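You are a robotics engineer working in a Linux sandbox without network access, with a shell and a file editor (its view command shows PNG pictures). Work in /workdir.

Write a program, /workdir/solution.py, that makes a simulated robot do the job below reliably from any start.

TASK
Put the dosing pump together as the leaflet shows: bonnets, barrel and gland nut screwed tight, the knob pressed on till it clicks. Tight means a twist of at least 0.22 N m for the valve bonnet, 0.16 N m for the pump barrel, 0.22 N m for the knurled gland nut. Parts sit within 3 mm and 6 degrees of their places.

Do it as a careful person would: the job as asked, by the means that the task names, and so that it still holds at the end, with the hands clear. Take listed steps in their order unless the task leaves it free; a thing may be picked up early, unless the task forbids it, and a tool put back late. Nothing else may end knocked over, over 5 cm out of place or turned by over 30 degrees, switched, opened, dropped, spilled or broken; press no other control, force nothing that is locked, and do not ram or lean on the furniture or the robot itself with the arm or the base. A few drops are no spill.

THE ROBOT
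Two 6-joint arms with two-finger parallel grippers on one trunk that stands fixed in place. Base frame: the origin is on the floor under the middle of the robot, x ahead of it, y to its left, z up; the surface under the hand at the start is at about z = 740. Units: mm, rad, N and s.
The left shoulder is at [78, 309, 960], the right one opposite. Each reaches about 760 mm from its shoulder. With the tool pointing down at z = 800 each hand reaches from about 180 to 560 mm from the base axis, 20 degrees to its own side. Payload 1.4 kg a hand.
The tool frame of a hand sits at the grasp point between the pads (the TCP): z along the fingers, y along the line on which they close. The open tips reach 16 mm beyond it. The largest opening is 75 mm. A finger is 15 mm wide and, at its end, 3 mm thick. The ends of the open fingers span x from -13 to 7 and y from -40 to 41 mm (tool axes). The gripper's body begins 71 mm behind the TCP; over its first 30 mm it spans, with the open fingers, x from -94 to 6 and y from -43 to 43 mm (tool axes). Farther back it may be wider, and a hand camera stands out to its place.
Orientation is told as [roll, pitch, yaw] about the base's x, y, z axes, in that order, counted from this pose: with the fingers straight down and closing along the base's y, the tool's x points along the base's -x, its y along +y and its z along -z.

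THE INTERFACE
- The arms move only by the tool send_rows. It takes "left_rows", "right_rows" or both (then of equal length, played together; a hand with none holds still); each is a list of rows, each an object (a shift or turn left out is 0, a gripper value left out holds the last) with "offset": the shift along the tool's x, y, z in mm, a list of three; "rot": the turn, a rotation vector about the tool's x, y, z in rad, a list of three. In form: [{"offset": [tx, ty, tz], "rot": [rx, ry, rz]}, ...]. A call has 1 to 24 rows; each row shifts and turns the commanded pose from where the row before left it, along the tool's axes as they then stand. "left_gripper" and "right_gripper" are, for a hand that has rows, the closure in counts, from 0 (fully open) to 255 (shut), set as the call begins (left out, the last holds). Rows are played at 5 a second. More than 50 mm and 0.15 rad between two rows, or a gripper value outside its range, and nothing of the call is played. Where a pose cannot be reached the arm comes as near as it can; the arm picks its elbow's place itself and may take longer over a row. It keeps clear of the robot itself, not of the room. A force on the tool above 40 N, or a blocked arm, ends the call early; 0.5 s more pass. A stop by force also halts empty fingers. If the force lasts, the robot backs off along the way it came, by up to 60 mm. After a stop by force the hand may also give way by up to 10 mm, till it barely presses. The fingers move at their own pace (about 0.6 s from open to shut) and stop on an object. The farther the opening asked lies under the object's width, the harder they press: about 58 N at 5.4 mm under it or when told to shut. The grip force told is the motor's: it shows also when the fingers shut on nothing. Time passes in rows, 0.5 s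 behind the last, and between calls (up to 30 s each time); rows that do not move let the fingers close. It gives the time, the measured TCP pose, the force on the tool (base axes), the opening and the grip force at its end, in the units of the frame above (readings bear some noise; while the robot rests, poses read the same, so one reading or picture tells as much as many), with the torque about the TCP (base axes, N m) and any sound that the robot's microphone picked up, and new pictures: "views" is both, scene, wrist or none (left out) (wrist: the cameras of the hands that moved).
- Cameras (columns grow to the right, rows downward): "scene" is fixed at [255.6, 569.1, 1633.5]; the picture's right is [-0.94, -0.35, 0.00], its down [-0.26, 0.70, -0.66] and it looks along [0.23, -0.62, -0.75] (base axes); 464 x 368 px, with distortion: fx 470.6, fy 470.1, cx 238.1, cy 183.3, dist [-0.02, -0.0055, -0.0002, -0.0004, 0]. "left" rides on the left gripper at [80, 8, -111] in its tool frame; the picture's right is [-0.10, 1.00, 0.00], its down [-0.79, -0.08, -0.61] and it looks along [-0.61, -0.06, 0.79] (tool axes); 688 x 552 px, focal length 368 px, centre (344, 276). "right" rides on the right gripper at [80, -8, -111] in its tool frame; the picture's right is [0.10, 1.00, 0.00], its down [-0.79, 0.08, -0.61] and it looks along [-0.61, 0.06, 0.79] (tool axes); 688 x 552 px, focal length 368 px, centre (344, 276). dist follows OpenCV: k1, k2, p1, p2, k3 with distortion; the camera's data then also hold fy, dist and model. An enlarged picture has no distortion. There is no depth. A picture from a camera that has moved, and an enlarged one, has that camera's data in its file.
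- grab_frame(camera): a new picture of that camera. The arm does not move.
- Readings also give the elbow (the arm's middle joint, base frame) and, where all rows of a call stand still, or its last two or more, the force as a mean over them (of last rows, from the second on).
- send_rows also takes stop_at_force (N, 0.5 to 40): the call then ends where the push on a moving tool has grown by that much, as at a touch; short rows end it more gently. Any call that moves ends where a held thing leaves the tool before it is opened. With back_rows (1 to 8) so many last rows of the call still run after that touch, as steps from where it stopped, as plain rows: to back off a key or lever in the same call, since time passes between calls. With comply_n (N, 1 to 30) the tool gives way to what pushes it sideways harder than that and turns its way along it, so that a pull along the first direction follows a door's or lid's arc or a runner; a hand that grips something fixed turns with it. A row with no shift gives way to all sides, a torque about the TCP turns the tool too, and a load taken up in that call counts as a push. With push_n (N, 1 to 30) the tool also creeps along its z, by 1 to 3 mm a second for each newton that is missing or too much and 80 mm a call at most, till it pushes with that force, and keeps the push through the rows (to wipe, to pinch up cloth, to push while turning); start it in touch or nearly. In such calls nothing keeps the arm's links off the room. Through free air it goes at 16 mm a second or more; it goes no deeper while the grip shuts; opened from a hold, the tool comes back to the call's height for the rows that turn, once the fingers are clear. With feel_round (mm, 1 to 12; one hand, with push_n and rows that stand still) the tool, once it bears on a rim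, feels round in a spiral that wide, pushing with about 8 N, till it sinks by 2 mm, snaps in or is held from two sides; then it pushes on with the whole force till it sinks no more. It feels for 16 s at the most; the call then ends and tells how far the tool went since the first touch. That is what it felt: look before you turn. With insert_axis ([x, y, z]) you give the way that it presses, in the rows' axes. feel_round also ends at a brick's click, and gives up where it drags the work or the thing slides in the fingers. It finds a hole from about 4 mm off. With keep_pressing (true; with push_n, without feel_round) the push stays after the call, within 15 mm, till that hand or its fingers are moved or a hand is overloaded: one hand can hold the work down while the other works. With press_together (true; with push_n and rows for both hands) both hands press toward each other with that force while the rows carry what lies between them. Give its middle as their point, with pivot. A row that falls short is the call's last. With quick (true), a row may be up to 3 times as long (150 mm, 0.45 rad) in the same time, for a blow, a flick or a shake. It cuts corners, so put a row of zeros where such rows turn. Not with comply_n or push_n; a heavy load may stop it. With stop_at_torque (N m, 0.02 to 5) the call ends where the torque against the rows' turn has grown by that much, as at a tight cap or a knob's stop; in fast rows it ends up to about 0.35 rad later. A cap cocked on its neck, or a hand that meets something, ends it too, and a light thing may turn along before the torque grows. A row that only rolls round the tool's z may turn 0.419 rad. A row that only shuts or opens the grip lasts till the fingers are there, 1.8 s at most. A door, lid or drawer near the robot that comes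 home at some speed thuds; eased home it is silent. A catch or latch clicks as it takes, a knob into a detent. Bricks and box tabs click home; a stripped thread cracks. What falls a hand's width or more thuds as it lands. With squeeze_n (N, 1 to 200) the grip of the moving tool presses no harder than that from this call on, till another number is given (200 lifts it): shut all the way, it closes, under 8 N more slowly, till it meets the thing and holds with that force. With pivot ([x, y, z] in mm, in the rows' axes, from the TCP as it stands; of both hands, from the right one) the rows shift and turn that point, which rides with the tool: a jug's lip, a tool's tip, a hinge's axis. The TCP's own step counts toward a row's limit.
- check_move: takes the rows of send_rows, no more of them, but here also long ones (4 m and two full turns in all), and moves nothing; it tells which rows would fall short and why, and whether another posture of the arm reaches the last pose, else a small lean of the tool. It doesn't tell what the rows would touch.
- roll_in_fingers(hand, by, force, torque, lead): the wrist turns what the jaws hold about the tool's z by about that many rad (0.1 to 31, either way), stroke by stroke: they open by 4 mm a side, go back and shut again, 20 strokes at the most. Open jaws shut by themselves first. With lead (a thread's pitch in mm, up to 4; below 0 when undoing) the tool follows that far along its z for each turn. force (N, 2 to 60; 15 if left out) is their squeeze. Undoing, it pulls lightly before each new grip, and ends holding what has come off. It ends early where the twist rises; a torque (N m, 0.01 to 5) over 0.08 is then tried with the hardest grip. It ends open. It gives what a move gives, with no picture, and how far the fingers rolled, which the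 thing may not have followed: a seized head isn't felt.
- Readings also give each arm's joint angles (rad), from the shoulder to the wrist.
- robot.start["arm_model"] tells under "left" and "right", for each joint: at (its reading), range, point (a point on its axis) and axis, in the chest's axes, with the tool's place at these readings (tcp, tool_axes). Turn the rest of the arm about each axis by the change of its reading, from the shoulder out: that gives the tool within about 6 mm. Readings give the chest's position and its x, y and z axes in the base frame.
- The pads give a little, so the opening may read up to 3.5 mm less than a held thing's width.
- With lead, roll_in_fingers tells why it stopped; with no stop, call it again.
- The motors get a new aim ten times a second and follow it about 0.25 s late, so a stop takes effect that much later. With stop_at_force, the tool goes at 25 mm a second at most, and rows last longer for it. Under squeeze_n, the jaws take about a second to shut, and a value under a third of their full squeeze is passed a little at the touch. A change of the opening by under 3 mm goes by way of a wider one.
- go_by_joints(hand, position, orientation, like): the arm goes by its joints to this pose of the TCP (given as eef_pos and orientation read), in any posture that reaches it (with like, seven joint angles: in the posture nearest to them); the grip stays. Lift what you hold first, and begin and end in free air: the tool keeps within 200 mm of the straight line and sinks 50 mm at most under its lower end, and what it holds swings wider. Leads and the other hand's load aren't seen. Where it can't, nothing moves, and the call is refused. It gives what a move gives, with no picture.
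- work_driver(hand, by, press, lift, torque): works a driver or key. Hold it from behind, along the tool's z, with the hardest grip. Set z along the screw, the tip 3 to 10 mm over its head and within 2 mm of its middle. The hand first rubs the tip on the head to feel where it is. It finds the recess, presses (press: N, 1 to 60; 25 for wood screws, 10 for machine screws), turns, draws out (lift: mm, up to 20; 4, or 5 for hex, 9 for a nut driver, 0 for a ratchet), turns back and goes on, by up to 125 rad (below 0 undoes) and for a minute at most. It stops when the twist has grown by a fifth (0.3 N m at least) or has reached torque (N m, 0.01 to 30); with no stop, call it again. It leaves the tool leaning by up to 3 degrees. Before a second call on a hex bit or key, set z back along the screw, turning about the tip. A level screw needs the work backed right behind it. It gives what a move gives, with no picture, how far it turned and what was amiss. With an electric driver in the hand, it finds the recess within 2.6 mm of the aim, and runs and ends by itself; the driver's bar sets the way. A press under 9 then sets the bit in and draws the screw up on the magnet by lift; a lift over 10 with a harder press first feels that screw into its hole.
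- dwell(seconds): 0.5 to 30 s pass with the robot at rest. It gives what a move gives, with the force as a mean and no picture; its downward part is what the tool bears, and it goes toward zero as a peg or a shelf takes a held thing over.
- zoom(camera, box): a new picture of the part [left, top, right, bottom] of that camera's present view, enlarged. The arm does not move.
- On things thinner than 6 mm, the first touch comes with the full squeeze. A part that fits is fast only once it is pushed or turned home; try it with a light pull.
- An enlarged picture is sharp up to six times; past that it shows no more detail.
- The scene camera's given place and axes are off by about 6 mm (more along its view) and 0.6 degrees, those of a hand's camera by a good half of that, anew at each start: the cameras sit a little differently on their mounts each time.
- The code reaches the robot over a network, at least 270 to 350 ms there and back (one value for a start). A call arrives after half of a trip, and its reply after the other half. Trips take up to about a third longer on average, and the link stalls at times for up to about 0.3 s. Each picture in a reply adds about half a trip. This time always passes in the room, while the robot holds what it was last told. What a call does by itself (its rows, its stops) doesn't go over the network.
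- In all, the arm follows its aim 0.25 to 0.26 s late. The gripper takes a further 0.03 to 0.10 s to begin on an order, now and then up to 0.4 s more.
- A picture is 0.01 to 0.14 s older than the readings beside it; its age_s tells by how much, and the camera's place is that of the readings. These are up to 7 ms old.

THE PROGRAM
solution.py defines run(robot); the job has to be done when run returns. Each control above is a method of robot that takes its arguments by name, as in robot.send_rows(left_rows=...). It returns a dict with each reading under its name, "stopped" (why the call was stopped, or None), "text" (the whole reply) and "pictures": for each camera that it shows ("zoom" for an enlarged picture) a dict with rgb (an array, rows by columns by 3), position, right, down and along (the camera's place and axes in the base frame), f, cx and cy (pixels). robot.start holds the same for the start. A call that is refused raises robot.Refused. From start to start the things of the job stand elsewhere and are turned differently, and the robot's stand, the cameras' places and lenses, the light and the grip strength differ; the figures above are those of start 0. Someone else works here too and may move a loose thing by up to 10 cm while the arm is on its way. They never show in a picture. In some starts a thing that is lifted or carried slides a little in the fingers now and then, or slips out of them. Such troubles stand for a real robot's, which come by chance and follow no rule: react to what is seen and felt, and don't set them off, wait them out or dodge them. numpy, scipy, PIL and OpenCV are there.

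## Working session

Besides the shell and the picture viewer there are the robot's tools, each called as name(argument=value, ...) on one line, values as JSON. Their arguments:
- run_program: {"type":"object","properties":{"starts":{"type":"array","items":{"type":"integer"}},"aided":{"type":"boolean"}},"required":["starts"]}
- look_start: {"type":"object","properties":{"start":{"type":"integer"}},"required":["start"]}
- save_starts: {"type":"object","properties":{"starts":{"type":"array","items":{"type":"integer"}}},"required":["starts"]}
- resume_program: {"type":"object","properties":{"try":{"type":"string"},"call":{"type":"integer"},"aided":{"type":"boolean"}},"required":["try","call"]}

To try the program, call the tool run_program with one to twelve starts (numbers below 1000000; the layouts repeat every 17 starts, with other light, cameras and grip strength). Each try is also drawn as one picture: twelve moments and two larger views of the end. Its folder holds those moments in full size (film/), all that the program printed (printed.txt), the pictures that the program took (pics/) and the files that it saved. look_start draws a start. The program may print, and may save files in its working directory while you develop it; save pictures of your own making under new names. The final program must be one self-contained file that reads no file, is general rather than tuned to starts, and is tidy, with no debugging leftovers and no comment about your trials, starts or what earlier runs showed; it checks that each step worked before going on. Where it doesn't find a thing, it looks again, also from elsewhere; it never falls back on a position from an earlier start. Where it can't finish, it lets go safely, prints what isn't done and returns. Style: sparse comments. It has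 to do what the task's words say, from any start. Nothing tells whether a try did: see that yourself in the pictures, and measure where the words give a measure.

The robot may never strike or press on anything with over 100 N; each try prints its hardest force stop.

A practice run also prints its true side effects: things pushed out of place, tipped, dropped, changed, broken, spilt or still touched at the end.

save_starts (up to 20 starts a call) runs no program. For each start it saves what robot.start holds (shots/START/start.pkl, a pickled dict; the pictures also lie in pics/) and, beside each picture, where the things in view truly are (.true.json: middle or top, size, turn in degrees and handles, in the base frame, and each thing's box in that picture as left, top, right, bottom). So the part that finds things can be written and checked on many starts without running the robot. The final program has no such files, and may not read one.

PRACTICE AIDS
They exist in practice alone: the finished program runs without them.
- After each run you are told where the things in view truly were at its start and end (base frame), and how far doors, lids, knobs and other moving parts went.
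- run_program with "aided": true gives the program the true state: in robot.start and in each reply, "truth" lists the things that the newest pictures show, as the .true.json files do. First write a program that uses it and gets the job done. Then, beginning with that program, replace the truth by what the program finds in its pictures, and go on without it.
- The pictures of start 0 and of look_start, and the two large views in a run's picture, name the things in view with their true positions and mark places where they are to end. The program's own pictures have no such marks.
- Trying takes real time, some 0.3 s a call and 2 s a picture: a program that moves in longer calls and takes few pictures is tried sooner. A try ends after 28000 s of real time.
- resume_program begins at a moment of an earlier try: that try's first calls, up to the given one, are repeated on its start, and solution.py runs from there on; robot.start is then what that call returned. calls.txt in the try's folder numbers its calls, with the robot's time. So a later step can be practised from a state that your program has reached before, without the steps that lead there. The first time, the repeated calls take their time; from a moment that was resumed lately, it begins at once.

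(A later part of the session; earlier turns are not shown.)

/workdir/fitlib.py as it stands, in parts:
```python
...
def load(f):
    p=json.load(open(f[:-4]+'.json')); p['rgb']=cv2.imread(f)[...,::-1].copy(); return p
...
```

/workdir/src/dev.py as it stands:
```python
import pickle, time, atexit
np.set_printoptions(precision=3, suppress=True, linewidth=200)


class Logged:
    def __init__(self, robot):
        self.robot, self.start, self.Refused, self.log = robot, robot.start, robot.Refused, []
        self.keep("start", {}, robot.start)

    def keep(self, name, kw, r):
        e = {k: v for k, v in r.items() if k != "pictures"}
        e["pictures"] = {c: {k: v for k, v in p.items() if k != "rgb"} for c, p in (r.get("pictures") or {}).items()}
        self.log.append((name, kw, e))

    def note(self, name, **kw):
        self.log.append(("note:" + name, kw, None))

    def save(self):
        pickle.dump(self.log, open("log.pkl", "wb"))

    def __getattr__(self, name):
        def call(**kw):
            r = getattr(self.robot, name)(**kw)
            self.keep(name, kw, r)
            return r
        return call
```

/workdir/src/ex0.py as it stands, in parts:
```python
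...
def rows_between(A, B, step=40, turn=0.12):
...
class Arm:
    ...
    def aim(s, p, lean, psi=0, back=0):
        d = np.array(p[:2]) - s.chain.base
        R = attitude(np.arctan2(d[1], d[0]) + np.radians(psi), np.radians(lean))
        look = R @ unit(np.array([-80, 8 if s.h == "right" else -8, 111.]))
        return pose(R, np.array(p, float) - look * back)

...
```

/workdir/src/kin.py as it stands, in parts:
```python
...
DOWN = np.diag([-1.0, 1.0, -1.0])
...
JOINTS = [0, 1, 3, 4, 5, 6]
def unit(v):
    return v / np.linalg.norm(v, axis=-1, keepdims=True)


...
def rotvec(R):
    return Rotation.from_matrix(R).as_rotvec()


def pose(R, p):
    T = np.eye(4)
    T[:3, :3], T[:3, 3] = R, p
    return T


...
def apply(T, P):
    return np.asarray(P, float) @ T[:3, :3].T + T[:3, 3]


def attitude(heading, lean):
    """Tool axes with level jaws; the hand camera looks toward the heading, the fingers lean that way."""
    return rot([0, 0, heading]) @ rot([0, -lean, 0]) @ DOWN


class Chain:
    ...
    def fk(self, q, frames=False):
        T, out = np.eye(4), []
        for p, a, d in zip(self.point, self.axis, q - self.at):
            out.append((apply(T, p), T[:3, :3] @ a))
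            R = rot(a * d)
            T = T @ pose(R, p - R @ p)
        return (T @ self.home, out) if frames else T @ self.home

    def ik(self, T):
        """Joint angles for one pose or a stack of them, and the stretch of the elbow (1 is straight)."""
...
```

View /workdir/start0/pics/000_scene.png

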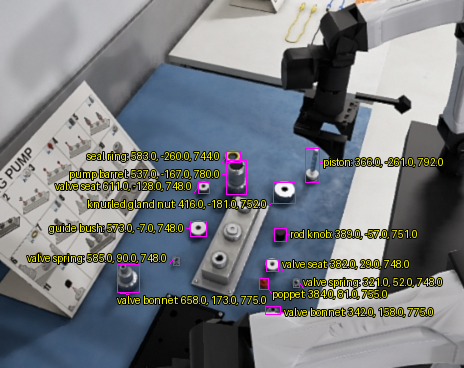

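View /workdir/start0/pics/000_right.png

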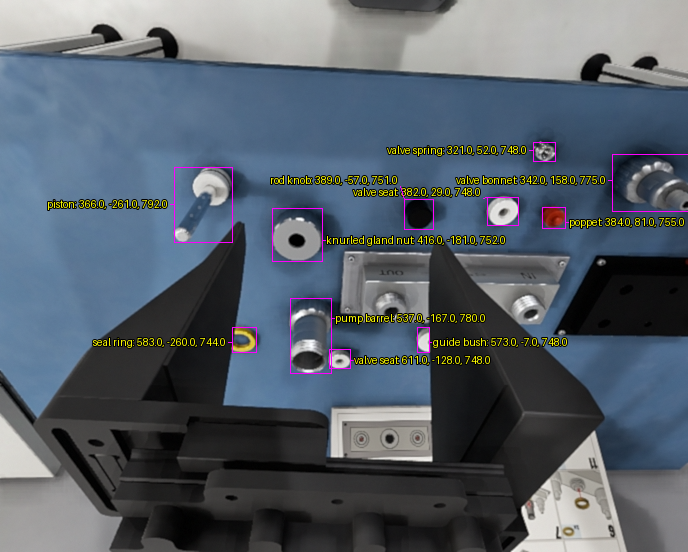

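```bash
cd /workdir && export OMP_NUM_THREADS=1 && (python3 bundle.py runs/006_start60 > v/b60.txt 2>&1 &) ; cat > an3.py <<'E'
from fitlib import *
from scipy.optimize import least_squares
def grav(fr,T):
    out=np.zeros((6,3))
    pts=[fr[2][0],fr[3][0],apply(T,[-44,0,-110])]
    for j,(p,a) in enumerate(fr):
        for k,(x,first) in enumerate(zip(pts,(1,2,5))):
            if j<=first: out[j,k]=a@np.cross((x-p)/1000,[0,0,-1])
    return out
def tw(p,a): return np.r_[np.cross(p,a),a]   # world twist (v at origin, w)
def cols(d):
    q,fr,Tr,Tt,g,sg,T=d
    C={}
    C['off']=[tw(p,a) for p,a in fr]
    C['mt']=[np.r_[Tr[:3,k]*100,0,0,0] for k in range(3)]
    C['mr']=[tw(Tr[:3,3],Tr[:3,k]) for k in range(3)]
    C['grav']=[tw(*fr[j])*(g[j]@[.3,.6,1]) for j in range(1,6)]
    C['gsign']=[tw(*fr[j])*np.tanh((g[j]@[.3,.6,1])/.01) for j in range(1,6)]
    C['bl']=[tw(*fr[j])*sg[j] for j in range(6)]
    C['bt']=[np.r_[np.eye(3)[k]*100,0,0,0] for k in range(3)]
    C['br']=[tw(np.r_[fr[0][0][:2],900],np.eye(3)[k]) for k in range(2)]
    C['gain']=[tw(*fr[j])*(q[j]-[0,.5,1.5,.7,1.57,0][j]) for j in range(6)]
    C['len']=[np.r_[unit(fr[j+1][0]-fr[j][0])*100,0,0,0] for j in (1,2,3)]
    C['tr']=[tw(T[:3,3],np.eye(3)[k]) for k in range(3)]
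    C['sin']=[tw(*fr[j])*f(q[j]) for j in range(6) for f in (np.sin,np.cos)]
    C['scale']=[np.r_[Tr[:3,3]-[485,-55,760],0,0,0]]
    return C
for run in sys.argv[1:]:
  L=pickle.load(open(run+'/log.pkl','rb'));s=L[0][2];cams=pickle.load(open(run+'/cams.pkl','rb'))
  for h in('right','left'):
    c=Chain(s['arm_model'][h],np.array(s['chest position']))
    D=[];last=c.at
    for hh,e,Tr,Tt,sc in cams:
        if hh!=h: continue
        q=np.array(e[h+'_joint angles'])[JOINTS];T,fr=c.fk(q,True)
        D.append((q,fr,Tr,Tt,grav(fr,T),np.sign(q-last),T));last=q
    CC=[cols(d) for d in D]
    print(run,h)
    for names in ('off mt mr','off mt mr grav','off mt mr bt','off mt mr br','off mt mr bt br','off mt mr len','off mt mr tr','off mt mr gain','off mt mr bt grav','off mt mr bt grav bl','off mt mr bt grav gsign','off mt mr bt grav scale','off mt mr bt grav sin','off mt mr bt br grav len'):
        ns=names.split();A=[];b=[]
        for d,C in zip(D,CC):
            Tr,Tt=d[2],d[3];k=apply(Tr,[0,0,200.]);M=np.array([x for n in ns for x in C[n]]).T
            R=Tr[:3,:3].T
            A.append(np.vstack([R@(M[:3]+np.cross(M[3:].T,k).T),np.degrees(R@M[3:])]))
            b.append(np.r_[R@(apply(Tt,[0,0,200.])-k),np.degrees(rotvec(R@Tt[:3,:3]))])
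        A=np.array(A);b=np.array(b);w=1/np.array([.4,.4,.4,.1,.1,.1])
        pr=np.concatenate([[.006 if n=='mr' else .1]*len(CC[0][n]) for n in ns])
        x=least_squares(lambda x:np.r_[((A@x-b)*w).ravel(),x/pr],np.zeros(len(pr)),loss='soft_l1').x
        r=A@x-b
        print('  %-26s'%names,np.median(np.abs(r),0)*1.48,end='')
        if names in('off mt mr bt grav','off mt mr bt br grav len'):
            o=0
            for n in ns:
                m=len(CC[0][n]);print('\n       ',n,x[o:o+m]*(100 if n in('mt','bt','len') else 57.3),end='');o+=m
        print()
E
python3 an3.py runs/006_start9 runs/006_start26
```

```text
runs/006_start9 right
  off mt mr                  [2.61 1.34 1.37 0.17 0.09 0.08]
  off mt mr grav             [1.91 1.09 1.41 0.13 0.16 0.13]
  off mt mr bt               [0.57 0.69 0.62 0.18 0.1  0.12]
  off mt mr br               [2.65 1.14 1.32 0.18 0.1  0.11]
  off mt mr bt br            [0.58 0.63 0.67 0.16 0.08 0.12]
  off mt mr len              [1.28 1.11 1.59 0.21 0.13 0.09]
  off mt mr tr               [2.51 1.08 1.48 0.19 0.1  0.09]
  off mt mr gain             [1.27 0.98 1.79 0.14 0.23 0.13]
  off mt mr bt grav          [0.41 0.42 0.61 0.07 0.12 0.1 ]
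        off [ 0.3  -0.62 -1.12 -1.78  1.55 -2.21]
        mt [ 4.07  0.34 -3.01]
        mr [-0.32 -0.14 -0.1 ]
        bt [-7.8   3.54 -2.18]
        grav [ 0.43  3.03  6.85 10.85  0.  ]
  off mt mr bt grav bl       [0.31 0.22 0.53 0.13 0.09 0.07]
  off mt mr bt grav gsign    [0.51 0.39 0.64 0.07 0.13 0.13]
  off mt mr bt grav scale    [0.66 0.45 0.64 0.1  0.11 0.1 ]
  off mt mr bt grav sin      [0.56 0.17 0.62 0.1  0.07 0.1 ]
  off mt mr bt br grav len   [0.58 0.43 0.7  0.08 0.11 0.08]
        off [ 0.28 -0.01 -1.24 -2.14  1.55 -2.22]
        mt [ 3.88  1.35 -4.23]
        mr [-0.25 -0.1  -0.09]
        bt [-6.63  4.14  0.37]
        br [ 0.09 -0.29]
        grav [ 0.12  3.74  7.58 16.11  0.01]
        len [-1.17 -2.01  2.  ]
runs/006_start9 left
  off mt mr                  [2.32 1.46 1.38 0.29 0.25 0.15]
  off mt mr grav             [1.94 1.26 1.18 0.27 0.29 0.2 ]
  off mt mr bt               [0.88 1.35 1.46 0.25 0.21 0.26]
  off mt mr br               [2.46 1.39 1.59 0.3  0.23 0.13]
  off mt mr bt br            [0.78 0.97 0.96 0.29 0.15 0.12]
  off mt mr len              [1.74 1.91 0.76 0.29 0.25 0.16]
  off mt mr tr               [2.46 1.1  1.44 0.18 0.2  0.18]
  off mt mr gain             [1.45 1.14 1.38 0.25 0.28 0.21]
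  off mt mr bt grav          [0.71 1.24 1.37 0.24 0.18 0.26]
        off [-0.4  -0.49  0.47  1.84 -2.01 -0.53]
        mt [-0.85  0.3  -0.76]
        mr [-0.28  0.06  0.05]
        bt [ 9.97  3.09 -1.04]
        grav [ 0.17  0.12  9.29  8.71 -0.02]
  off mt mr bt grav bl       [0.69 1.19 0.92 0.21 0.12 0.21]
  off mt mr bt grav gsign    [0.82 1.01 1.66 0.18 0.17 0.27]
  off mt mr bt grav scale    [0.59 1.24 1.46 0.24 0.18 0.26]
  off mt mr bt grav sin      [0.55 1.39 0.73 0.17 0.18 0.28]
  off mt mr bt br grav len   [0.61 0.78 0.97 0.17 0.17 0.13]
        off [-0.49  1.43  0.04  1.53 -2.56 -0.53]
        mt [-0.55  0.1  -0.42]
        mr [-0.13 -0.13 -0.09]
        bt [10.85  3.93 -0.37]
        br [ 0.25 -1.  ]
        grav [-0.64  0.04  4.85 12.32 -0.  ]
        len [-0.11 -1.56 -2.24]
runs/006_start26 right
  off mt mr                  [2.07 1.38 1.02 0.19 0.13 0.11]
  off mt mr grav             [1.73 1.4  0.81 0.16 0.22 0.16]
  off mt mr bt               [0.55 0.96 0.94 0.14 0.14 0.12]
  off mt mr br               [2.06 1.47 0.96 0.19 0.13 0.11]
  off mt mr bt br            [0.53 0.84 0.98 0.15 0.15 0.11]
  off mt mr len              [1.5  0.86 1.53 0.19 0.14 0.14]
  off mt mr tr               [1.9  1.26 1.03 0.18 0.16 0.1 ]
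  off mt mr gain             [1.32 1.31 0.92 0.16 0.23 0.18]
  off mt mr bt grav          [0.56 0.73 0.62 0.09 0.19 0.11]
        off [ 0.2  -0.41 -0.8  -1.84  1.53 -2.54]
        mt [3.31 1.47 1.21]
        mr [ 0.33 -0.   -0.01]
        bt [-8.05  3.83 -1.23]
        grav [ 0.51  2.07  6.82 10.92 -0.  ]
  off mt mr bt grav bl       [0.39 0.34 0.53 0.11 0.13 0.08]
  off mt mr bt grav gsign    [0.47 0.53 0.56 0.09 0.15 0.13]
  off mt mr bt grav scale    [0.72 0.78 0.57 0.1  0.18 0.1 ]
  off mt mr bt grav sin      [0.73 0.74 0.52 0.11 0.17 0.1 ]
  off mt mr bt br grav len   [0.69 0.62 0.6  0.08 0.18 0.09]
        off [ 0.18  0.32 -1.22 -1.89  1.59 -2.56]
        mt [3.32 1.51 1.24]
        mr [ 0.41 -0.02 -0.03]
        bt [-7.62  4.28 -2.4 ]
        br [ 0.2  -0.27]
        grav [ 0.22  2.54  5.18 17.03 -0.  ]
        len [ 0.28 -0.68 -1.59]
runs/006_start26 left
  off mt mr                  [2.15 1.72 1.3  0.24 0.24 0.17]
  off mt mr grav             [1.96 1.26 1.23 0.22 0.27 0.15]
  off mt mr bt               [0.59 0.89 0.98 0.2  0.18 0.19]
  off mt mr br               [2.08 1.3  1.47 0.19 0.24 0.15]
  off mt mr bt br            [0.83 0.8  0.49 0.2  0.1  0.11]
  off mt mr len              [2.06 1.11 0.87 0.21 0.24 0.16]
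  off mt mr tr               [2.15 1.46 1.37 0.24 0.09 0.17]
  off mt mr gain             [1.88 1.22 1.28 0.24 0.19 0.18]
  off mt mr bt grav          [0.72 1.15 1.   0.18 0.15 0.21]
        off [-0.39 -0.25 -0.4   2.04 -2.17 -0.19]
        mt [-3.22 -2.48  0.02]
        mr [ 0.01 -0.02 -0.  ]
        bt [ 9.92  4.19 -1.34]
        grav [-0.15  1.81  7.2   8.76 -0.01]
  off mt mr bt grav bl       [0.5  0.74 0.87 0.17 0.14 0.19]
  off mt mr bt grav gsign    [0.8  0.88 1.02 0.15 0.13 0.19]
  off mt mr bt grav scale    [0.78 1.17 0.9  0.18 0.15 0.21]
  off mt mr bt grav sin      [0.79 0.93 0.53 0.15 0.13 0.19]
  off mt mr bt br grav len   [0.79 0.76 0.5  0.12 0.11 0.13]
        off [-0.48  1.25 -1.06  1.86 -2.61 -0.18]
        mt [-3.04 -2.91  0.94]
        mr [ 0.13 -0.15 -0.08]
        bt [ 9.91  5.21 -1.49]
        br [ 0.14 -0.9 ]
        grav [-0.56  2.42  3.45 15.06 -0.  ]
        len [ 0.15  0.16 -2.96]
```

```bash
cd /workdir && export OMP_NUM_THREADS=1
cat > lay.py <<'E'
from fitlib import *
def truth(n):
    T={}
    for f in glob.glob(f'shots/{n}/pics/*.true.json'):
        d=json.load(open(f))
        for t in (d['things'] if isinstance(d,dict) else d):
            T[json.dumps({k:v for k,v in t.items() if k!='box'},sort_keys=True)]=t
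    return list(T.values())
if __name__=='__main__':
    print(open('shots/0/pics/000_scene.true.json').read()[:1500])
E
python3 lay.py | tr -d ' \n' | head -c 1500; echo; cat runs/006_start9/printed.txt | head -c 3000
```

```text
{"time_s":0.0,"things":[{"name":"valveseat","centre":[382.0,29.0,748.0],"size":[28.0,28.0,17.0],"yaw":-52.0,"tilt":0,"foot_top_z":[740.0,757.0],"box":[266,259,278,271]},{"name":"valvespring","centre":[321.0,52.0,748.0],"size":[14.0,13.0,16.0],"yaw":102.0,"tilt":0,"foot_top_z":[740.0,756.0],"box":[293,279,299,287]},{"name":"valveseat","centre":[611.0,-128.0,748.0],"size":[28.0,28.0,17.0],"yaw":37.0,"tilt":0,"foot_top_z":[740.0,757.0],"box":[198,182,209,193]},{"name":"poppet","centre":[384.0,81.0,755.0],"size":[19.0,19.0,30.0],"yaw":91.0,"tilt":0,"foot_top_z":[740.0,770.0],"box":[259,278,268,289]},{"name":"valvespring","centre":[585.0,90.0,748.0],"size":[14.0,13.0,16.0],"yaw":163.0,"tilt":0,"foot_top_z":[740.0,756.0],"box":[173,257,179,265]},{"name":"sealring","centre":[583.0,-260.0,744.0],"size":[39.0,39.0,8.0],"yaw":-148.0,"tilt":0,"foot_top_z":[740.0,748.0],"box":[226,151,240,162]},{"name":"piston","centre":[366.0,-261.0,792.0],"size":[32.0,32.0,105.0],"yaw":98.0,"tilt":0,"foot_top_z":[740.0,845.0],"box":[305,148,319,182]},{"name":"guidebush","centre":[573.0,-7.0,748.0],"size":[38.0,38.0,15.0],"yaw":117.0,"tilt":0,"foot_top_z":[740.0,755.0],"box":[190,221,206,236]},{"name":"valvebonnet","centre":[342.0,158.0,775.0],"size":[42.0,42.0,70.0],"yaw":86.0,"tilt":0,"foot_top_z":[740.0
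```

```bash
cd /workdir && export OMP_NUM_THREADS=1 && cat > lay.py <<'E'
from fitlib import *
def truth(n):
    T={}
    for f in glob.glob(f'shots/{n}/pics/*.true.json'):
        for t in json.load(open(f))['things']:
            T[(t['name'],tuple(t['centre']))]=t
    return list(T.values())
if __name__=='__main__':
    im=np.full((1500,900,3),255,np.uint8)
    P=lambda p:(int(p[0]),int(850-p[1]))
    for s in (300,-300):
        for r in (300,480,600,680): cv2.circle(im,P((60,s)),r,(200,200,200),1)
    names=set()
    for n in range(17):
        T=truth(n);far=[]
        for t in T:
            names.add(t['name']);c=t['centre']
            if t['size'][0]>110: 
                continue
            r=min(np.hypot(c[0]-60,c[1]-s) for s in(300,-300))
            cv2.putText(im,str(n),P(c),0,.45,(200,0,0) if r>640 else (0,0,200),1)
            if r>620: far.append((t['name'].split()[-1],int(r),int(c[0]),int(c[1])))
        print(n,len(T),far,[(t['name'],t['centre'],t['yaw']) for t in T if t['size'][0]>110])
    print(names)
    cv2.imwrite('v/a.png',im[::1,::1,::-1])
E
python3 lay.py
```

```text
0 13 [] []
1 14 [('poppet', 624, 660, 126)] []
2 14 [('piston', 621, 664, -152), ('bonnet', 681, 680, 16)] []
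3 15 [('piston', 699, 712, -46), ('bush', 676, 681, 31)] [('leaflet', [701.0, 251.0, 873.0], -49.0)]
4 14 [('poppet', 624, 620, 576), ('piston', 678, 679, -21)] []
5 14 [('piston', 630, 658, -99)] []
6 15 [('piston', 696, 740, -149)] [('leaflet', [691.0, 249.0, 873.0], -43.0)]
7 14 [('knob', 623, 614, -14)] []
8 14 [] []
9 14 [('poppet', 632, 676, 157), ('bonnet', 636, 633, -22)] []
10 14 [] []
11 14 [] []
12 14 [('bush', 639, 632, -15), ('bonnet', 699, 743, 151)] []
13 13 [('poppet', 632, 628, 21), ('poppet', 695, 752, 365)] []
14 14 [('piston', 668, 728, 278), ('nut', 706, 718, 43)] []
15 14 [('seat', 671, 690, 67), ('poppet', 668, 659, -3), ('bush', 742, 752, -570)] []
16 14 [('piston', 630, 690, -287), ('bonnet', 628, 687, 339)] []
{'guide bush', 'valve bonnet', 'rod knob', 'piston', 'poppet', 'pump barrel', 'leaflet', 'valve seat', 'seal ring', 'valve spring', 'knurled gland nut'}
```

View /workdir/v/a.png

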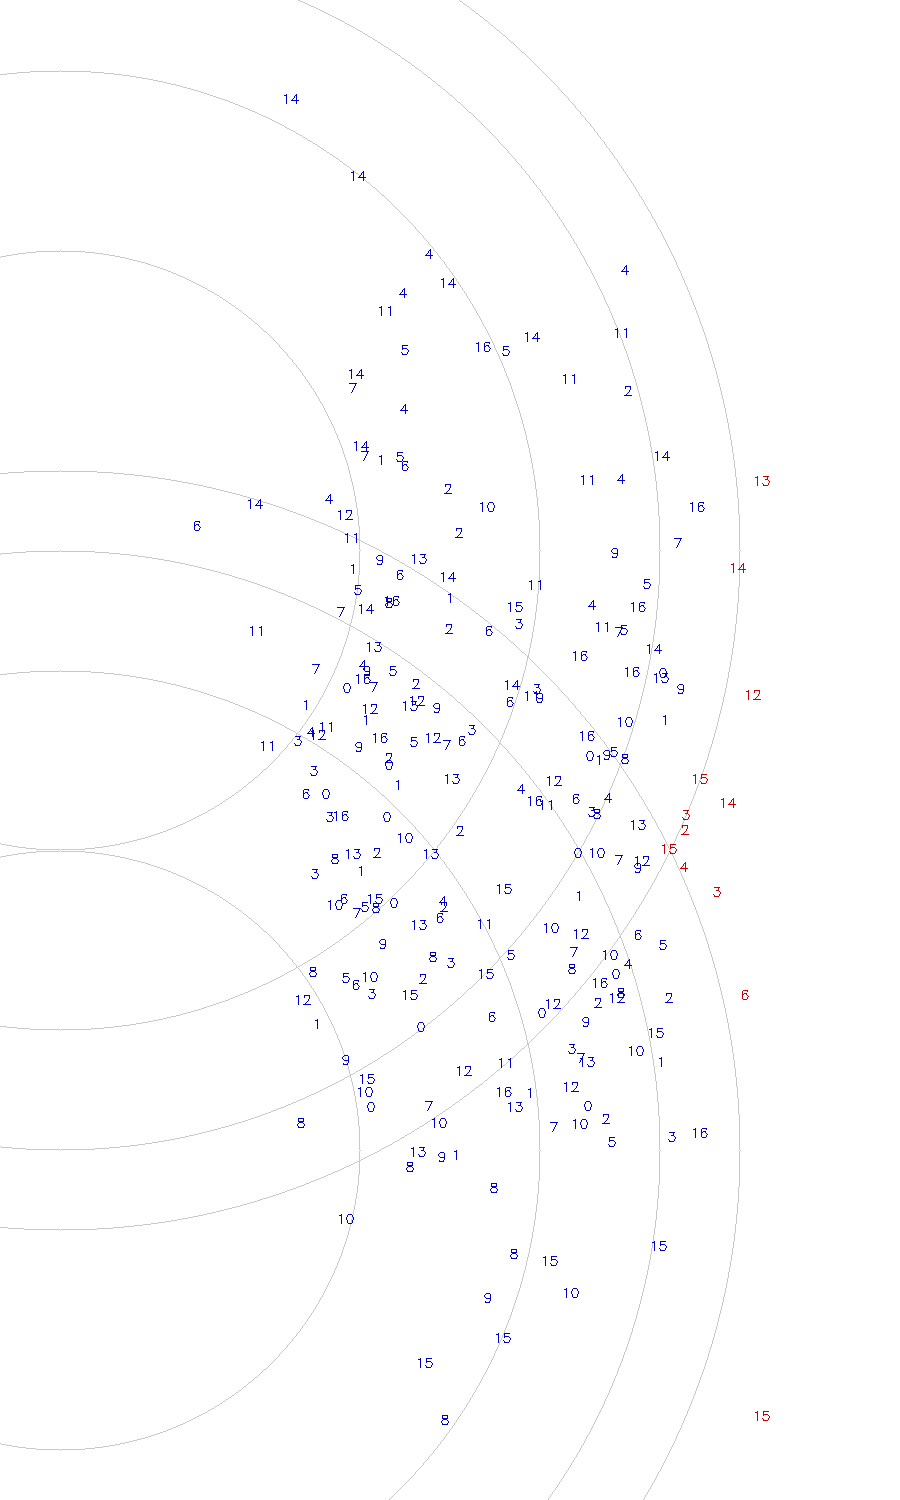

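```bash
cd /workdir && cat > ex5.py <<'E'
FR = np.radians([0.35, 1.3, 1.0, 0.75, 0.55, 0.7])
def jmove(robot, arm, q1, still=4, **kw):
    q0 = arm.chain.ik(arm.cmd)[0]
    n = int(max(1, np.ceil(np.abs(q1 - q0).max() / .075)))
    rows = []
    for t in np.arange(1, n + 1) / n:
        T = arm.chain.fk(q0 + (q1 - q0) * t)
        rows += rows_between(arm.cmd, T, 49, .149); arm.cmd = T
    rows += [{}] * still
    while len(rows) > 24:
        arm.rows(rows[:20]); rows = rows[20:]
    r = arm.rows(rows, **kw)
    robot.note("cmd", h=arm.h, q=q1, dq=q1 - q0)
    return r
def look(arm, r, az, pitch, rng, psi=0):
    az = np.radians(az) * (1 if arm.h == "left" else -1)
    p = np.r_[arm.chain.base + r * np.array([np.cos(az), np.sin(az)]), 750]
    hd = az + np.radians(psi)
    R = attitude(hd, np.radians(pitch - 18))
    d = np.array([np.cos(hd) * np.sin(np.radians(pitch)), np.sin(hd) * np.sin(np.radians(pitch)), -np.cos(np.radians(pitch))])
    return pose(R, p - d * rng - R @ [80, 0, -111])
def run(robot):
    robot = Logged(robot)
    try:
        L, R = Arm(robot, "left"), Arm(robot, "right")
        for a in (L, R):
            T = a.aim((200, 560 if a is L else -560, 990), 0)
            a.cmd = T
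            robot.go_by_joints(hand=a.h, position=T[:3, 3].tolist(), orientation=Rotation.from_matrix(T[:3, :3] @ DOWN).as_euler("xyz").tolist())
        for a in (R, L):
            home = a.chain.ik(a.cmd)[0]; sg = 1 if a is L else -1
            for k, v in enumerate([(400, 32, 12, 320, -20 * sg), (620, 38, 38, 400, 0), (620, 3, 38, 400, 0), (620, -30, 38, 400, 0), (400, -25, 12, 320, 20 * sg)]):
                q, s = a.chain.ik(look(a, *v))
                jmove(robot, a, q, 5, views="wrist")
                if k == 2:
                    robot.zoom(camera=a.h, box=[200, 170, 488, 401])
                    for sgn in (1, -1):
                        for i in range(3):
                            q = q + sgn * FR * (1.5 if i < 2 else .3)
                            jmove(robot, a, q, 1)
            jmove(robot, a, home)
        robot.grab_frame(camera="scene")
    finally:
        robot.save()
E
cat src/kin.py src/dev.py src/ex0.py ex5.py > solution.py; cat > t5.py <<'E'
exec(open('solution.py').read())
s=pickle.load(open('shots/0/start.pkl','rb'))
class Rb: start=s
for h in('left','right'):
    a=Arm(Rb,h);sg=1 if h=='left' else -1
    for v in [(400, 32, 12, 320, -20 * sg), (620, 38, 38, 400, 0), (620, 3, 38, 400, 0), (620, -30, 38, 400, 0), (400, -25, 12, 320, 20 * sg),(200,0,-10,300,0)]:
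        T=look(a,*v);print(T[:3,3],*a.chain.ik(T))
print(a.chain.range)
E
python3 t5.py
```

```text
[400.815 511.964 944.253] [-0.512  0.851  0.782  1.609  1.602 -0.301] 0.9635599290472768
[443.863 599.45  988.26 ] [-0.663  0.794  0.676  1.322  1.571  0.   ] 0.976355322239737
[546.408 325.181 988.26 ] [-0.052  0.794  0.676  1.322  1.571  0.   ] 0.9763553222397371
[481.846  56.262 988.26 ] [0.524 0.794 0.676 1.322 1.571 0.   ] 0.9763553222397372
[424.145 130.528 944.253] [0.39  0.851 0.782 1.609 1.54  0.301] 0.9635724190729801
[330.819 299.7   909.877] [0.    0.649 1.438 1.543 1.571 0.   ] 0.8261204156902697
[ 400.815 -512.564  944.253] [-0.512  0.85   0.782  1.609  1.602 -0.301] 0.9634976995687563
[ 443.863 -600.05   988.26 ] [-0.663  0.794  0.677  1.322  1.571 -0.   ] 0.9763144406861597
[ 546.408 -325.781  988.26 ] [-0.052  0.794  0.677  1.322  1.571 -0.   ] 0.9763144406861599
[481.846 -56.862 988.26 ] [ 0.524  0.794  0.677  1.322  1.571 -0.   ] 0.9763144406861599
[ 424.145 -131.128  944.253] [0.39  0.85  0.782 1.609 1.54  0.301] 0.9634999124681587
[ 330.819 -300.3    909.877] [-0.     0.649  1.438  1.543  1.571 -0.   ] 0.8260391936477972
[[-2.583  3.019]
 [-1.536  2.059]
 [ 0.035  3.054]
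 [-1.536  1.536]
 [ 0.035  3.107]
 [-2.059  2.059]]
```

```bash
cd /workdir && sed -i 's/(400, 32, 12, 320, -20 \* sg)/(385, 32, 19, 340, -15 * sg)/; s/(400, -25, 12, 320, 20 \* sg)/(385, -25, 19, 340, 15 * sg)/' ex5.py t5.py && cat src/kin.py src/dev.py src/ex0.py ex5.py > solution.py && python3 t5.py | head -5
```

```text
[359.187 495.308 961.889] [-0.55   0.487  1.284  1.353  1.566 -0.254] 0.8668004909400792
[443.863 599.45  988.26 ] [-0.663  0.794  0.676  1.322  1.571  0.   ] 0.976355322239737
[546.408 325.181 988.26 ] [-0.052  0.794  0.676  1.322  1.571  0.   ] 0.9763553222397371
[481.846  56.262 988.26 ] [0.524 0.794 0.676 1.322 1.571 0.   ] 0.9763553222397372
[380.797 141.988 961.889] [0.428 0.488 1.284 1.353 1.575 0.254] 0.866810515666353
```

run_program(starts=[0,1,2,3,4,5,6,7,8], aided=true)

```text
start 0: the program ran to its end; ended at 71 s after 31 calls; force stops 0; side effects: none; picture: runs/007_start0/film.png
truly, at the start (base frame, mm): valve seat middle [382.0, 29.0, 748.0], turned -52.0 degrees; valve spring middle [321.0, 52.0, 748.0], turned 102.0 degrees; valve seat middle [611.0, -128.0, 748.0], turned 37.0 degrees; poppet middle [384.0, 81.0, 755.0], turned 91.0 degrees; valve spring middle [585.0, 90.0, 748.0], turned 163.0 degrees; seal ring middle [583.0, -260.0, 744.0], turned -148.0 degrees; piston middle [366.0, -261.0, 792.0], turned 98.0 degrees; guide bush middle [573.0, -7.0, 748.0], turned 117.0 degrees; valve bonnet middle [342.0, 158.0, 775.0], turned 86.0 degrees; valve bonnet middle [658.0, 173.0, 775.0], turned 162.0 degrees; pump barrel middle [537.0, -167.0, 780.0], turned -19.0 degrees; knurled gland nut middle [416.0, -181.0, 752.0], turned -114.0 degrees; rod knob middle [389.0, -57.0, 751.0], turned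 104.0 degrees
truly, at the end (base frame, mm): valve seat middle [382.0, 29.0, 748.0], turned -52.0 degrees; poppet middle [442.0, 279.0, 758.0], turned -109.0 degrees; valve spring middle [321.0, 52.0, 748.0], turned 102.0 degrees; valve seat middle [611.0, -128.0, 748.0], turned 37.0 degrees; poppet middle [384.0, 81.0, 755.0], turned 91.0 degrees; valve spring middle [585.0, 90.0, 748.0], turned 163.0 degrees; seal ring middle [583.0, -260.0, 744.0], turned -148.0 degrees; piston middle [366.0, -261.0, 792.0], turned 98.0 degrees; guide bush middle [573.0, -7.0, 748.0], turned 117.0 degrees; valve bonnet middle [342.0, 158.0, 775.0], turned 86.0 degrees; valve bonnet middle [658.0, 173.0, 775.0], turned 162.0 degrees; pump barrel middle [537.0, -167.0, 780.0], turned -19.0 degrees; knurled gland nut middle [416.0, -181.0, 752.0], turned -114.0 degrees; rod knob middle [389.0, -57.0, 751.0], turned 104.0 degrees

start 1: the program ran to its end; ended at 74 s after 31 calls; force stops 0; side effects: none; picture: runs/007_start1/film.png
truly, at the start (base frame, mm): valve seat middle [393.0, 61.0, 748.0], turned 171.0 degrees; poppet middle [348.0, 277.0, 755.0], turned -135.0 degrees; valve spring middle [445.0, 248.0, 751.0], turned 83.0 degrees; valve seat middle [301.0, 141.0, 748.0], turned 39.0 degrees; poppet middle [660.0, 126.0, 755.0], turned 126.0 degrees; valve spring middle [376.0, 386.0, 748.0], turned -106.0 degrees; seal ring middle [356.0, -25.0, 744.0], turned -138.0 degrees; piston middle [574.0, -50.0, 792.0], turned 69.0 degrees; guide bush middle [656.0, -216.0, 748.0], turned -131.0 degrees; valve bonnet middle [594.0, 86.0, 775.0], turned 88.0 degrees; valve bonnet middle [361.0, 126.0, 775.0], turned 77.0 degrees; pump barrel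 middle [451.0, -309.0, 780.0], turned 179.0 degrees; knurled gland nut middle [525.0, -247.0, 752.0], turned -3.0 degrees; rod knob middle [312.0, -178.0, 751.0], turned 23.0 degrees
truly, at the end (base frame, mm): valve seat middle [393.0, 61.0, 748.0], turned 171.0 degrees; poppet middle [348.0, 277.0, 755.0], turned -135.0 degrees; valve spring middle [445.0, 248.0, 751.0], turned 83.0 degrees; valve seat middle [301.0, 141.0, 748.0], turned 39.0 degrees; poppet middle [660.0, 126.0, 755.0], turned 126.0 degrees; valve spring middle [376.0, 386.0, 748.0], turned -106.0 degrees; seal ring middle [356.0, -25.0, 744.0], turned -138.0 degrees; piston middle [574.0, -50.0, 792.0], turned 69.0 degrees; guide bush middle [656.0, -216.0, 748.0], turned -131.0 degrees; valve bonnet middle [594.0, 86.0, 775.0], turned 88.0 degrees; valve bonnet middle [361.0, 126.0, 775.0], turned 77.0 degrees; pump barrel middle [451.0, -309.0, 780.0], turned 179.0 degrees; knurled gland nut middle [525.0, -247.0, 752.0], turned -3.0 degrees; rod knob middle [312.0, -178.0, 751.0], turned 23.0 degrees

start 2: the program ran to its end; ended at 70 s after 31 calls; force stops 0; side effects: none; picture: runs/007_start2/film.png
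truly, at the start (base frame, mm): valve seat middle [455.0, 15.0, 748.0], turned -21.0 degrees; poppet middle [454.0, 313.0, 755.0], turned -67.0 degrees; valve spring middle [443.0, 357.0, 748.0], turned 119.0 degrees; valve seat middle [384.0, 88.0, 748.0], turned 180.0 degrees; poppet middle [623.0, 455.0, 755.0], turned -175.0 degrees; valve spring middle [411.0, 162.0, 748.0], turned -177.0 degrees; seal ring middle [418.0, -133.0, 744.0], turned 26.0 degrees; piston middle [664.0, -152.0, 792.0], turned 156.0 degrees; guide bush middle [372.0, -7.0, 748.0], turned 168.0 degrees; valve bonnet middle [444.0, 217.0, 775.0], turned 164.0 degrees; valve bonnet middle [680.0, 16.0, 775.0], turned -88.0 degrees; pump barrel middle [601.0, -273.0, 780.0], turned 118.0 degrees; knurled gland nut middle [593.0, -157.0, 752.0], turned 26.0 degrees; rod knob middle [439.0, -61.0, 751.0], turned 4.0 degrees
truly, at the end (base frame, mm): valve seat middle [455.0, 15.0, 748.0], turned -21.0 degrees; poppet middle [454.0, 313.0, 755.0], turned -67.0 degrees; valve spring middle [443.0, 357.0, 748.0], turned 119.0 degrees; valve seat middle [384.0, 88.0, 748.0], turned 180.0 degrees; poppet middle [623.0, 455.0, 755.0], turned -175.0 degrees; valve spring middle [411.0, 162.0, 748.0], turned -177.0 degrees; seal ring middle [418.0, -133.0, 744.0], turned 26.0 degrees; piston middle [664.0, -152.0, 792.0], turned 156.0 degrees; guide bush middle [372.0, -7.0, 748.0], turned 168.0 degrees; valve bonnet middle [444.0, 217.0, 775.0], turned 164.0 degrees; valve bonnet middle [680.0, 16.0, 775.0], turned -88.0 degrees; pump barrel middle [601.0, -273.0, 780.0], turned 118.0 degrees; knurled gland nut middle [593.0, -157.0, 752.0], turned 26.0 degrees; rod knob middle [439.0, -61.0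, 751.0], turned 4.0 degrees

start 3: the program ran to its end; ended at 74 s after 31 calls; force stops 0; side effects: none; picture: runs/007_start3/film.png
truly, at the start (base frame, mm): valve seat middle [467.0, 116.0, 748.0], turned 145.0 degrees; poppet middle [446.0, -117.0, 755.0], turned 103.0 degrees; valve spring middle [293.0, 105.0, 748.0], turned -136.0 degrees; valve seat middle [514.0, 222.0, 748.0], turned 41.0 degrees; poppet middle [325.0, 29.0, 755.0], turned -141.0 degrees; valve spring middle [309.0, 75.0, 747.0], turned 114.0 degrees; seal ring middle [532.0, 157.0, 744.0], turned -14.0 degrees; piston middle [712.0, -46.0, 792.0], turned -100.0 degrees; guide bush middle [681.0, 31.0, 748.0], turned -51.0 degrees; valve bonnet middle [367.0, -148.0, 775.0], turned 60.0 degrees; valve bonnet middle [587.0, 34.0, 775.0], turned 108.0 degrees; pump barrel middle [567.0, -203.0, 780.0], turned -94.0 degrees; knurled gland nut middle [667.0, -291.0, 752.0], turned -151.0 degrees; rod knob middle [310.0, -28.0, 751.0], turned 19.0 degrees; leaflet middle [701.0, 251.0, 873.0], turned -49.0 degrees
truly, at the end (base frame, mm): valve seat middle [467.0, 116.0, 748.0], turned 145.0 degrees; poppet middle [446.0, -117.0, 755.0], turned 103.0 degrees; valve spring middle [293.0, 105.0, 748.0], turned -136.0 degrees; valve seat middle [514.0, 222.0, 748.0], turned 41.0 degrees; poppet middle [325.0, 29.0, 755.0], turned -141.0 degrees; valve spring middle [309.0, 75.0, 747.0], turned 114.0 degrees; seal ring middle [532.0, 157.0, 744.0], turned -14.0 degrees; piston middle [712.0, -46.0, 792.0], turned -100.0 degrees; guide bush middle [681.0, 31.0, 748.0], turned -51.0 degrees; valve bonnet middle [367.0, -148.0, 775.0], turned 60.0 degrees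; valve bonnet middle [587.0, 34.0, 775.0], turned 108.0 degrees; pump barrel middle [567.0, -203.0, 780.0], turned -94.0 degrees; knurled gland nut middle [667.0, -291.0, 752.0], turned -151.0 degrees; rod knob middle [310.0, -28.0, 751.0], turned 19.0 degrees

start 4: the program ran to its end; ended at 72 s after 31 calls; force stops 0; side effects: none; picture: runs/007_start4/film.png
truly, at the start (base frame, mm): valve seat middle [587.0, 241.0, 748.0], turned -125.0 degrees; poppet middle [399.0, 437.0, 755.0], turned -154.0 degrees; valve spring middle [424.0, 592.0, 748.0], turned 82.0 degrees; valve seat middle [358.0, 181.0, 748.0], turned 55.0 degrees; poppet middle [620.0, 576.0, 755.0], turned -49.0 degrees; valve spring middle [398.0, 553.0, 748.0], turned 41.0 degrees; seal ring middle [603.0, 48.0, 744.0], turned -168.0 degrees; piston middle [679.0, -21.0, 792.0], turned -167.0 degrees; guide bush middle [438.0, -55.0, 748.0], turned 163.0 degrees; valve bonnet middle [616.0, 367.0, 775.0], turned 90.0 degrees; valve bonnet middle [306.0, 114.0, 775.0], turned 171.0 degrees; pump barrel middle [516.0, 57.0, 780.0], turned 56.0 degrees; knurled gland nut middle [623.0, -118.0, 752.0], turned 122.0 degrees; rod knob middle [324.0, 347.0, 751.0], turned -46.0 degrees
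truly, at the end (base frame, mm): valve seat middle [587.0, 241.0, 748.0], turned -125.0 degrees; poppet middle [399.0, 437.0, 755.0], turned -154.0 degrees; valve spring middle [424.0, 592.0, 748.0], turned 82.0 degrees; valve seat middle [358.0, 181.0, 748.0], turned 55.0 degrees; poppet middle [620.0, 576.0, 755.0], turned -49.0 degrees; valve spring middle [398.0, 553.0, 748.0], turned 41.0 degrees; seal ring middle [603.0, 48.0, 744.0], turned -168.0 degrees; piston middle [679.0, -21.0, 792.0], turned -167.0 degrees; guide bush middle [438.0, -55.0, 748.0], turned 163.0 degrees; valve bonnet middle [616.0, 367.0, 775.0], turned 90.0 degrees; valve bonnet middle [306.0, 114.0, 775.0], turned 171.0 degrees; pump barrel middle [516.0, 57.0, 780.0], turned 56.0 degrees; knurled gland nut middle [623.0, -118.0, 752.0], turned 122.0 degrees; rod knob middle [324.0, 347.0, 751.0], turned -46.0 degrees

start 5: the program ran to its end; ended at 71 s after 31 calls; force stops 0; side effects: none; picture: runs/007_start5/film.png
truly, at the start (base frame, mm): valve seat middle [388.0, 175.0, 748.0], turned -176.0 degrees; poppet middle [642.0, 262.0, 755.0], turned 171.0 degrees; valve spring middle [501.0, 495.0, 748.0], turned 136.0 degrees; valve seat middle [353.0, 256.0, 748.0], turned -85.0 degrees; poppet middle [409.0, 104.0, 755.0], turned 44.0 degrees; valve spring middle [619.0, 216.0, 748.0], turned -110.0 degrees; seal ring middle [609.0, 94.0, 744.0], turned -166.0 degrees; piston middle [658.0, -99.0, 792.0], turned -110.0 degrees; guide bush middle [341.0, -132.0, 748.0], turned -4.0 degrees; valve bonnet middle [395.0, 389.0, 775.0], turned -81.0 degrees; valve bonnet middle [400.0, 496.0, 775.0], turned -45.0 degrees; pump barrel middle [607.0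, -296.0, 780.0], turned -71.0 degrees; knurled gland nut middle [506.0, -109.0, 752.0], turned -96.0 degrees; rod knob middle [360.0, -61.0, 751.0], turned -131.0 degrees
truly, at the end (base frame, mm): valve seat middle [388.0, 175.0, 748.0], turned -176.0 degrees; poppet middle [642.0, 262.0, 755.0], turned 171.0 degrees; valve seat middle [353.0, 256.0, 748.0], turned -85.0 degrees; poppet middle [409.0, 104.0, 755.0], turned 44.0 degrees; seal ring middle [609.0, 94.0, 744.0], turned -166.0 degrees; piston middle [658.0, -99.0, 792.0], turned -110.0 degrees; guide bush middle [341.0, -132.0, 748.0], turned -4.0 degrees; valve bonnet middle [395.0, 389.0, 775.0], turned -81.0 degrees; pump barrel middle [607.0, -296.0, 780.0], turned -71.0 degrees; knurled gland nut middle [506.0, -109.0, 752.0], turned -96.0 degrees; rod knob middle [360.0, -61.0, 751.0], turned -131.0 degrees

start 6: the program ran to its end; ended at 71 s after 31 calls; force stops 0; side effects: none; picture: runs/007_start6/film.png
truly, at the start (base frame, mm): valve seat middle [457.0, 105.0, 748.0], turned -117.0 degrees; poppet middle [339.0, -53.0, 755.0], turned -100.0 degrees; valve spring middle [301.0, 52.0, 748.0], turned -16.0 degrees; valve seat middle [571.0, 47.0, 748.0], turned -77.0 degrees; poppet middle [484.0, 215.0, 755.0], turned 109.0 degrees; valve spring middle [192.0, 320.0, 748.0], turned 152.0 degrees; seal ring middle [351.0, -139.0, 744.0], turned 159.0 degrees; piston middle [740.0, -149.0, 792.0], turned -171.0 degrees; guide bush middle [505.0, 144.0, 748.0], turned -78.0 degrees; valve bonnet middle [400.0, 380.0, 775.0], turned -105.0 degrees; valve bonnet middle [395.0, 271.0, 775.0], turned 164.0 degrees; pump barrel middle [435.0, -72.0, 780.0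], turned 96.0 degrees; knurled gland nut middle [633.0, -89.0, 752.0], turned 18.0 degrees; rod knob middle [487.0, -171.0, 751.0], turned 175.0 degrees; leaflet middle [691.0, 249.0, 873.0], turned -43.0 degrees
truly, at the end (base frame, mm): valve seat middle [457.0, 105.0, 748.0], turned -117.0 degrees; poppet middle [339.0, -53.0, 755.0], turned -100.0 degrees; valve spring middle [301.0, 52.0, 748.0], turned -16.0 degrees; valve seat middle [571.0, 47.0, 748.0], turned -77.0 degrees; poppet middle [484.0, 215.0, 755.0], turned 109.0 degrees; valve spring middle [192.0, 320.0, 748.0], turned 152.0 degrees; seal ring middle [351.0, -139.0, 744.0], turned 159.0 degrees; piston middle [740.0, -149.0, 792.0], turned -171.0 degrees; guide bush middle [505.0, 144.0, 748.0], turned -78.0 degrees; valve bonnet middle [400.0, 380.0, 775.0], turned -105.0 degrees; valve bonnet middle [395.0, 271.0, 775.0], turned 164.0 degrees; pump barrel middle [435.0, -72.0, 780.0], turned 96.0 degrees; knurled gland nut middle [633.0, -89.0, 752.0], turned 18.0 degrees; rod knob middle [487.0, -171.0, 751.0], turned 175.0 degrees

start 7: the program ran to its end; ended at 74 s after 31 calls; force stops 0; side effects: none; picture: runs/007_start7/film.png
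truly, at the start (base frame, mm): valve seat middle [673.0, 303.0, 748.0], turned -1.0 degrees; poppet middle [369.0, 159.0, 755.0], turned 132.0 degrees; valve spring middle [311.0, 177.0, 748.0], turned -74.0 degrees; valve seat middle [360.0, 390.0, 748.0], turned -100.0 degrees; poppet middle [336.0, 234.0, 755.0], turned 41.0 degrees; valve spring middle [442.0, 101.0, 756.0], turned 104.0 degrees; seal ring middle [424.0, -260.0, 744.0], turned -2.0 degrees; piston middle [576.0, -212.0, 792.0], turned -90.0 degrees; guide bush middle [549.0, -281.0, 748.0], turned 60.0 degrees; valve bonnet middle [348.0, 458.0, 775.0], turned -20.0 degrees; valve bonnet middle [614.0, 214.0, 775.0], turned -177.0 degrees; pump barrel middle [569.0, -106.0, 780.0], turned 108.0 degrees; knurled gland nut middle [352.0, -67.0, 752.0], turned 132.0 degrees; rod knob middle [614.0, -14.0, 751.0], turned -144.0 degrees
truly, at the end (base frame, mm): poppet middle [369.0, 159.0, 755.0], turned 132.0 degrees; valve spring middle [311.0, 177.0, 748.0], turned -74.0 degrees; valve seat middle [360.0, 390.0, 748.0], turned -100.0 degrees; poppet middle [336.0, 234.0, 755.0], turned 41.0 degrees; valve spring middle [442.0, 101.0, 756.0], turned 104.0 degrees; seal ring middle [424.0, -260.0, 744.0], turned -2.0 degrees; piston middle [576.0, -212.0, 792.0], turned -90.0 degrees; guide bush middle [549.0, -281.0, 748.0], turned 60.0 degrees; valve bonnet middle [348.0, 458.0, 775.0], turned -20.0 degrees; valve bonnet middle [614.0, 214.0, 775.0], turned -177.0 degrees; pump barrel middle [569.0, -106.0, 780.0], turned 108.0 degrees; knurled gland nut middle [352.0, -67.0, 752.0], turned 132.0 degrees; rod knob middle [614.0, -14.0, 751.0], turned -144.0 degrees

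start 8: the program ran to its end; ended at 71 s after 31 calls; force stops 0; side effects: none; picture: runs/007_start8/film.png
truly, at the start (base frame, mm): valve seat middle [371.0, -62.0, 748.0], turned 82.0 degrees; poppet middle [428.0, -111.0, 755.0], turned -179.0 degrees; valve spring middle [592.0, 32.0, 747.0], turned -90.0 degrees; valve seat middle [384.0, 243.0, 748.0], turned 175.0 degrees; poppet middle [567.0, -123.0, 755.0], turned 2.0 degrees; valve spring middle [330.0, -13.0, 748.0], turned -76.0 degrees; seal ring middle [308.0, -126.0, 744.0], turned 69.0 degrees; piston middle [509.0, -408.0, 792.0], turned -82.0 degrees; guide bush middle [405.0, -321.0, 748.0], turned -83.0 degrees; valve bonnet middle [620.0, 87.0, 775.0], turned 58.0 degrees; valve bonnet middle [616.0, -147.0, 775.0], turned -81.0 degrees; pump barrel middle [296.0, -277.0, 780.0], turned -164.0 degrees; knurled gland nut middle [440.0, -574.0, 752.0], turned 70.0 degrees; rod knob middle [489.0, -342.0, 751.0], turned 132.0 degrees
truly, at the end (base frame, mm): valve seat middle [371.0, -62.0, 748.0], turned 82.0 degrees; poppet middle [428.0, -111.0, 755.0], turned -179.0 degrees; valve spring middle [592.0, 32.0, 747.0], turned -90.0 degrees; valve seat middle [384.0, 243.0, 748.0], turned 175.0 degrees; poppet middle [567.0, -123.0, 755.0], turned 2.0 degrees; valve spring middle [330.0, -13.0, 748.0], turned -76.0 degrees; seal ring middle [308.0, -126.0, 744.0], turned 69.0 degrees; piston middle [509.0, -408.0, 792.0], turned -82.0 degrees; valve bonnet middle [620.0, 87.0, 775.0], turned 58.0 degrees; valve bonnet middle [616.0, -147.0, 775.0], turned -81.0 degrees; pump barrel middle [296.0, -277.0, 780.0], turned -164.0 degrees; knurled gland nut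 middle [440.0, -574.0, 752.0], turned 70.0 degrees; rod knob middle [489.0, -342.0, 751.0], turned 132.0 degrees; scrap tray middle [480.0, 825.0, 755.0], turned -90.0 degrees
```

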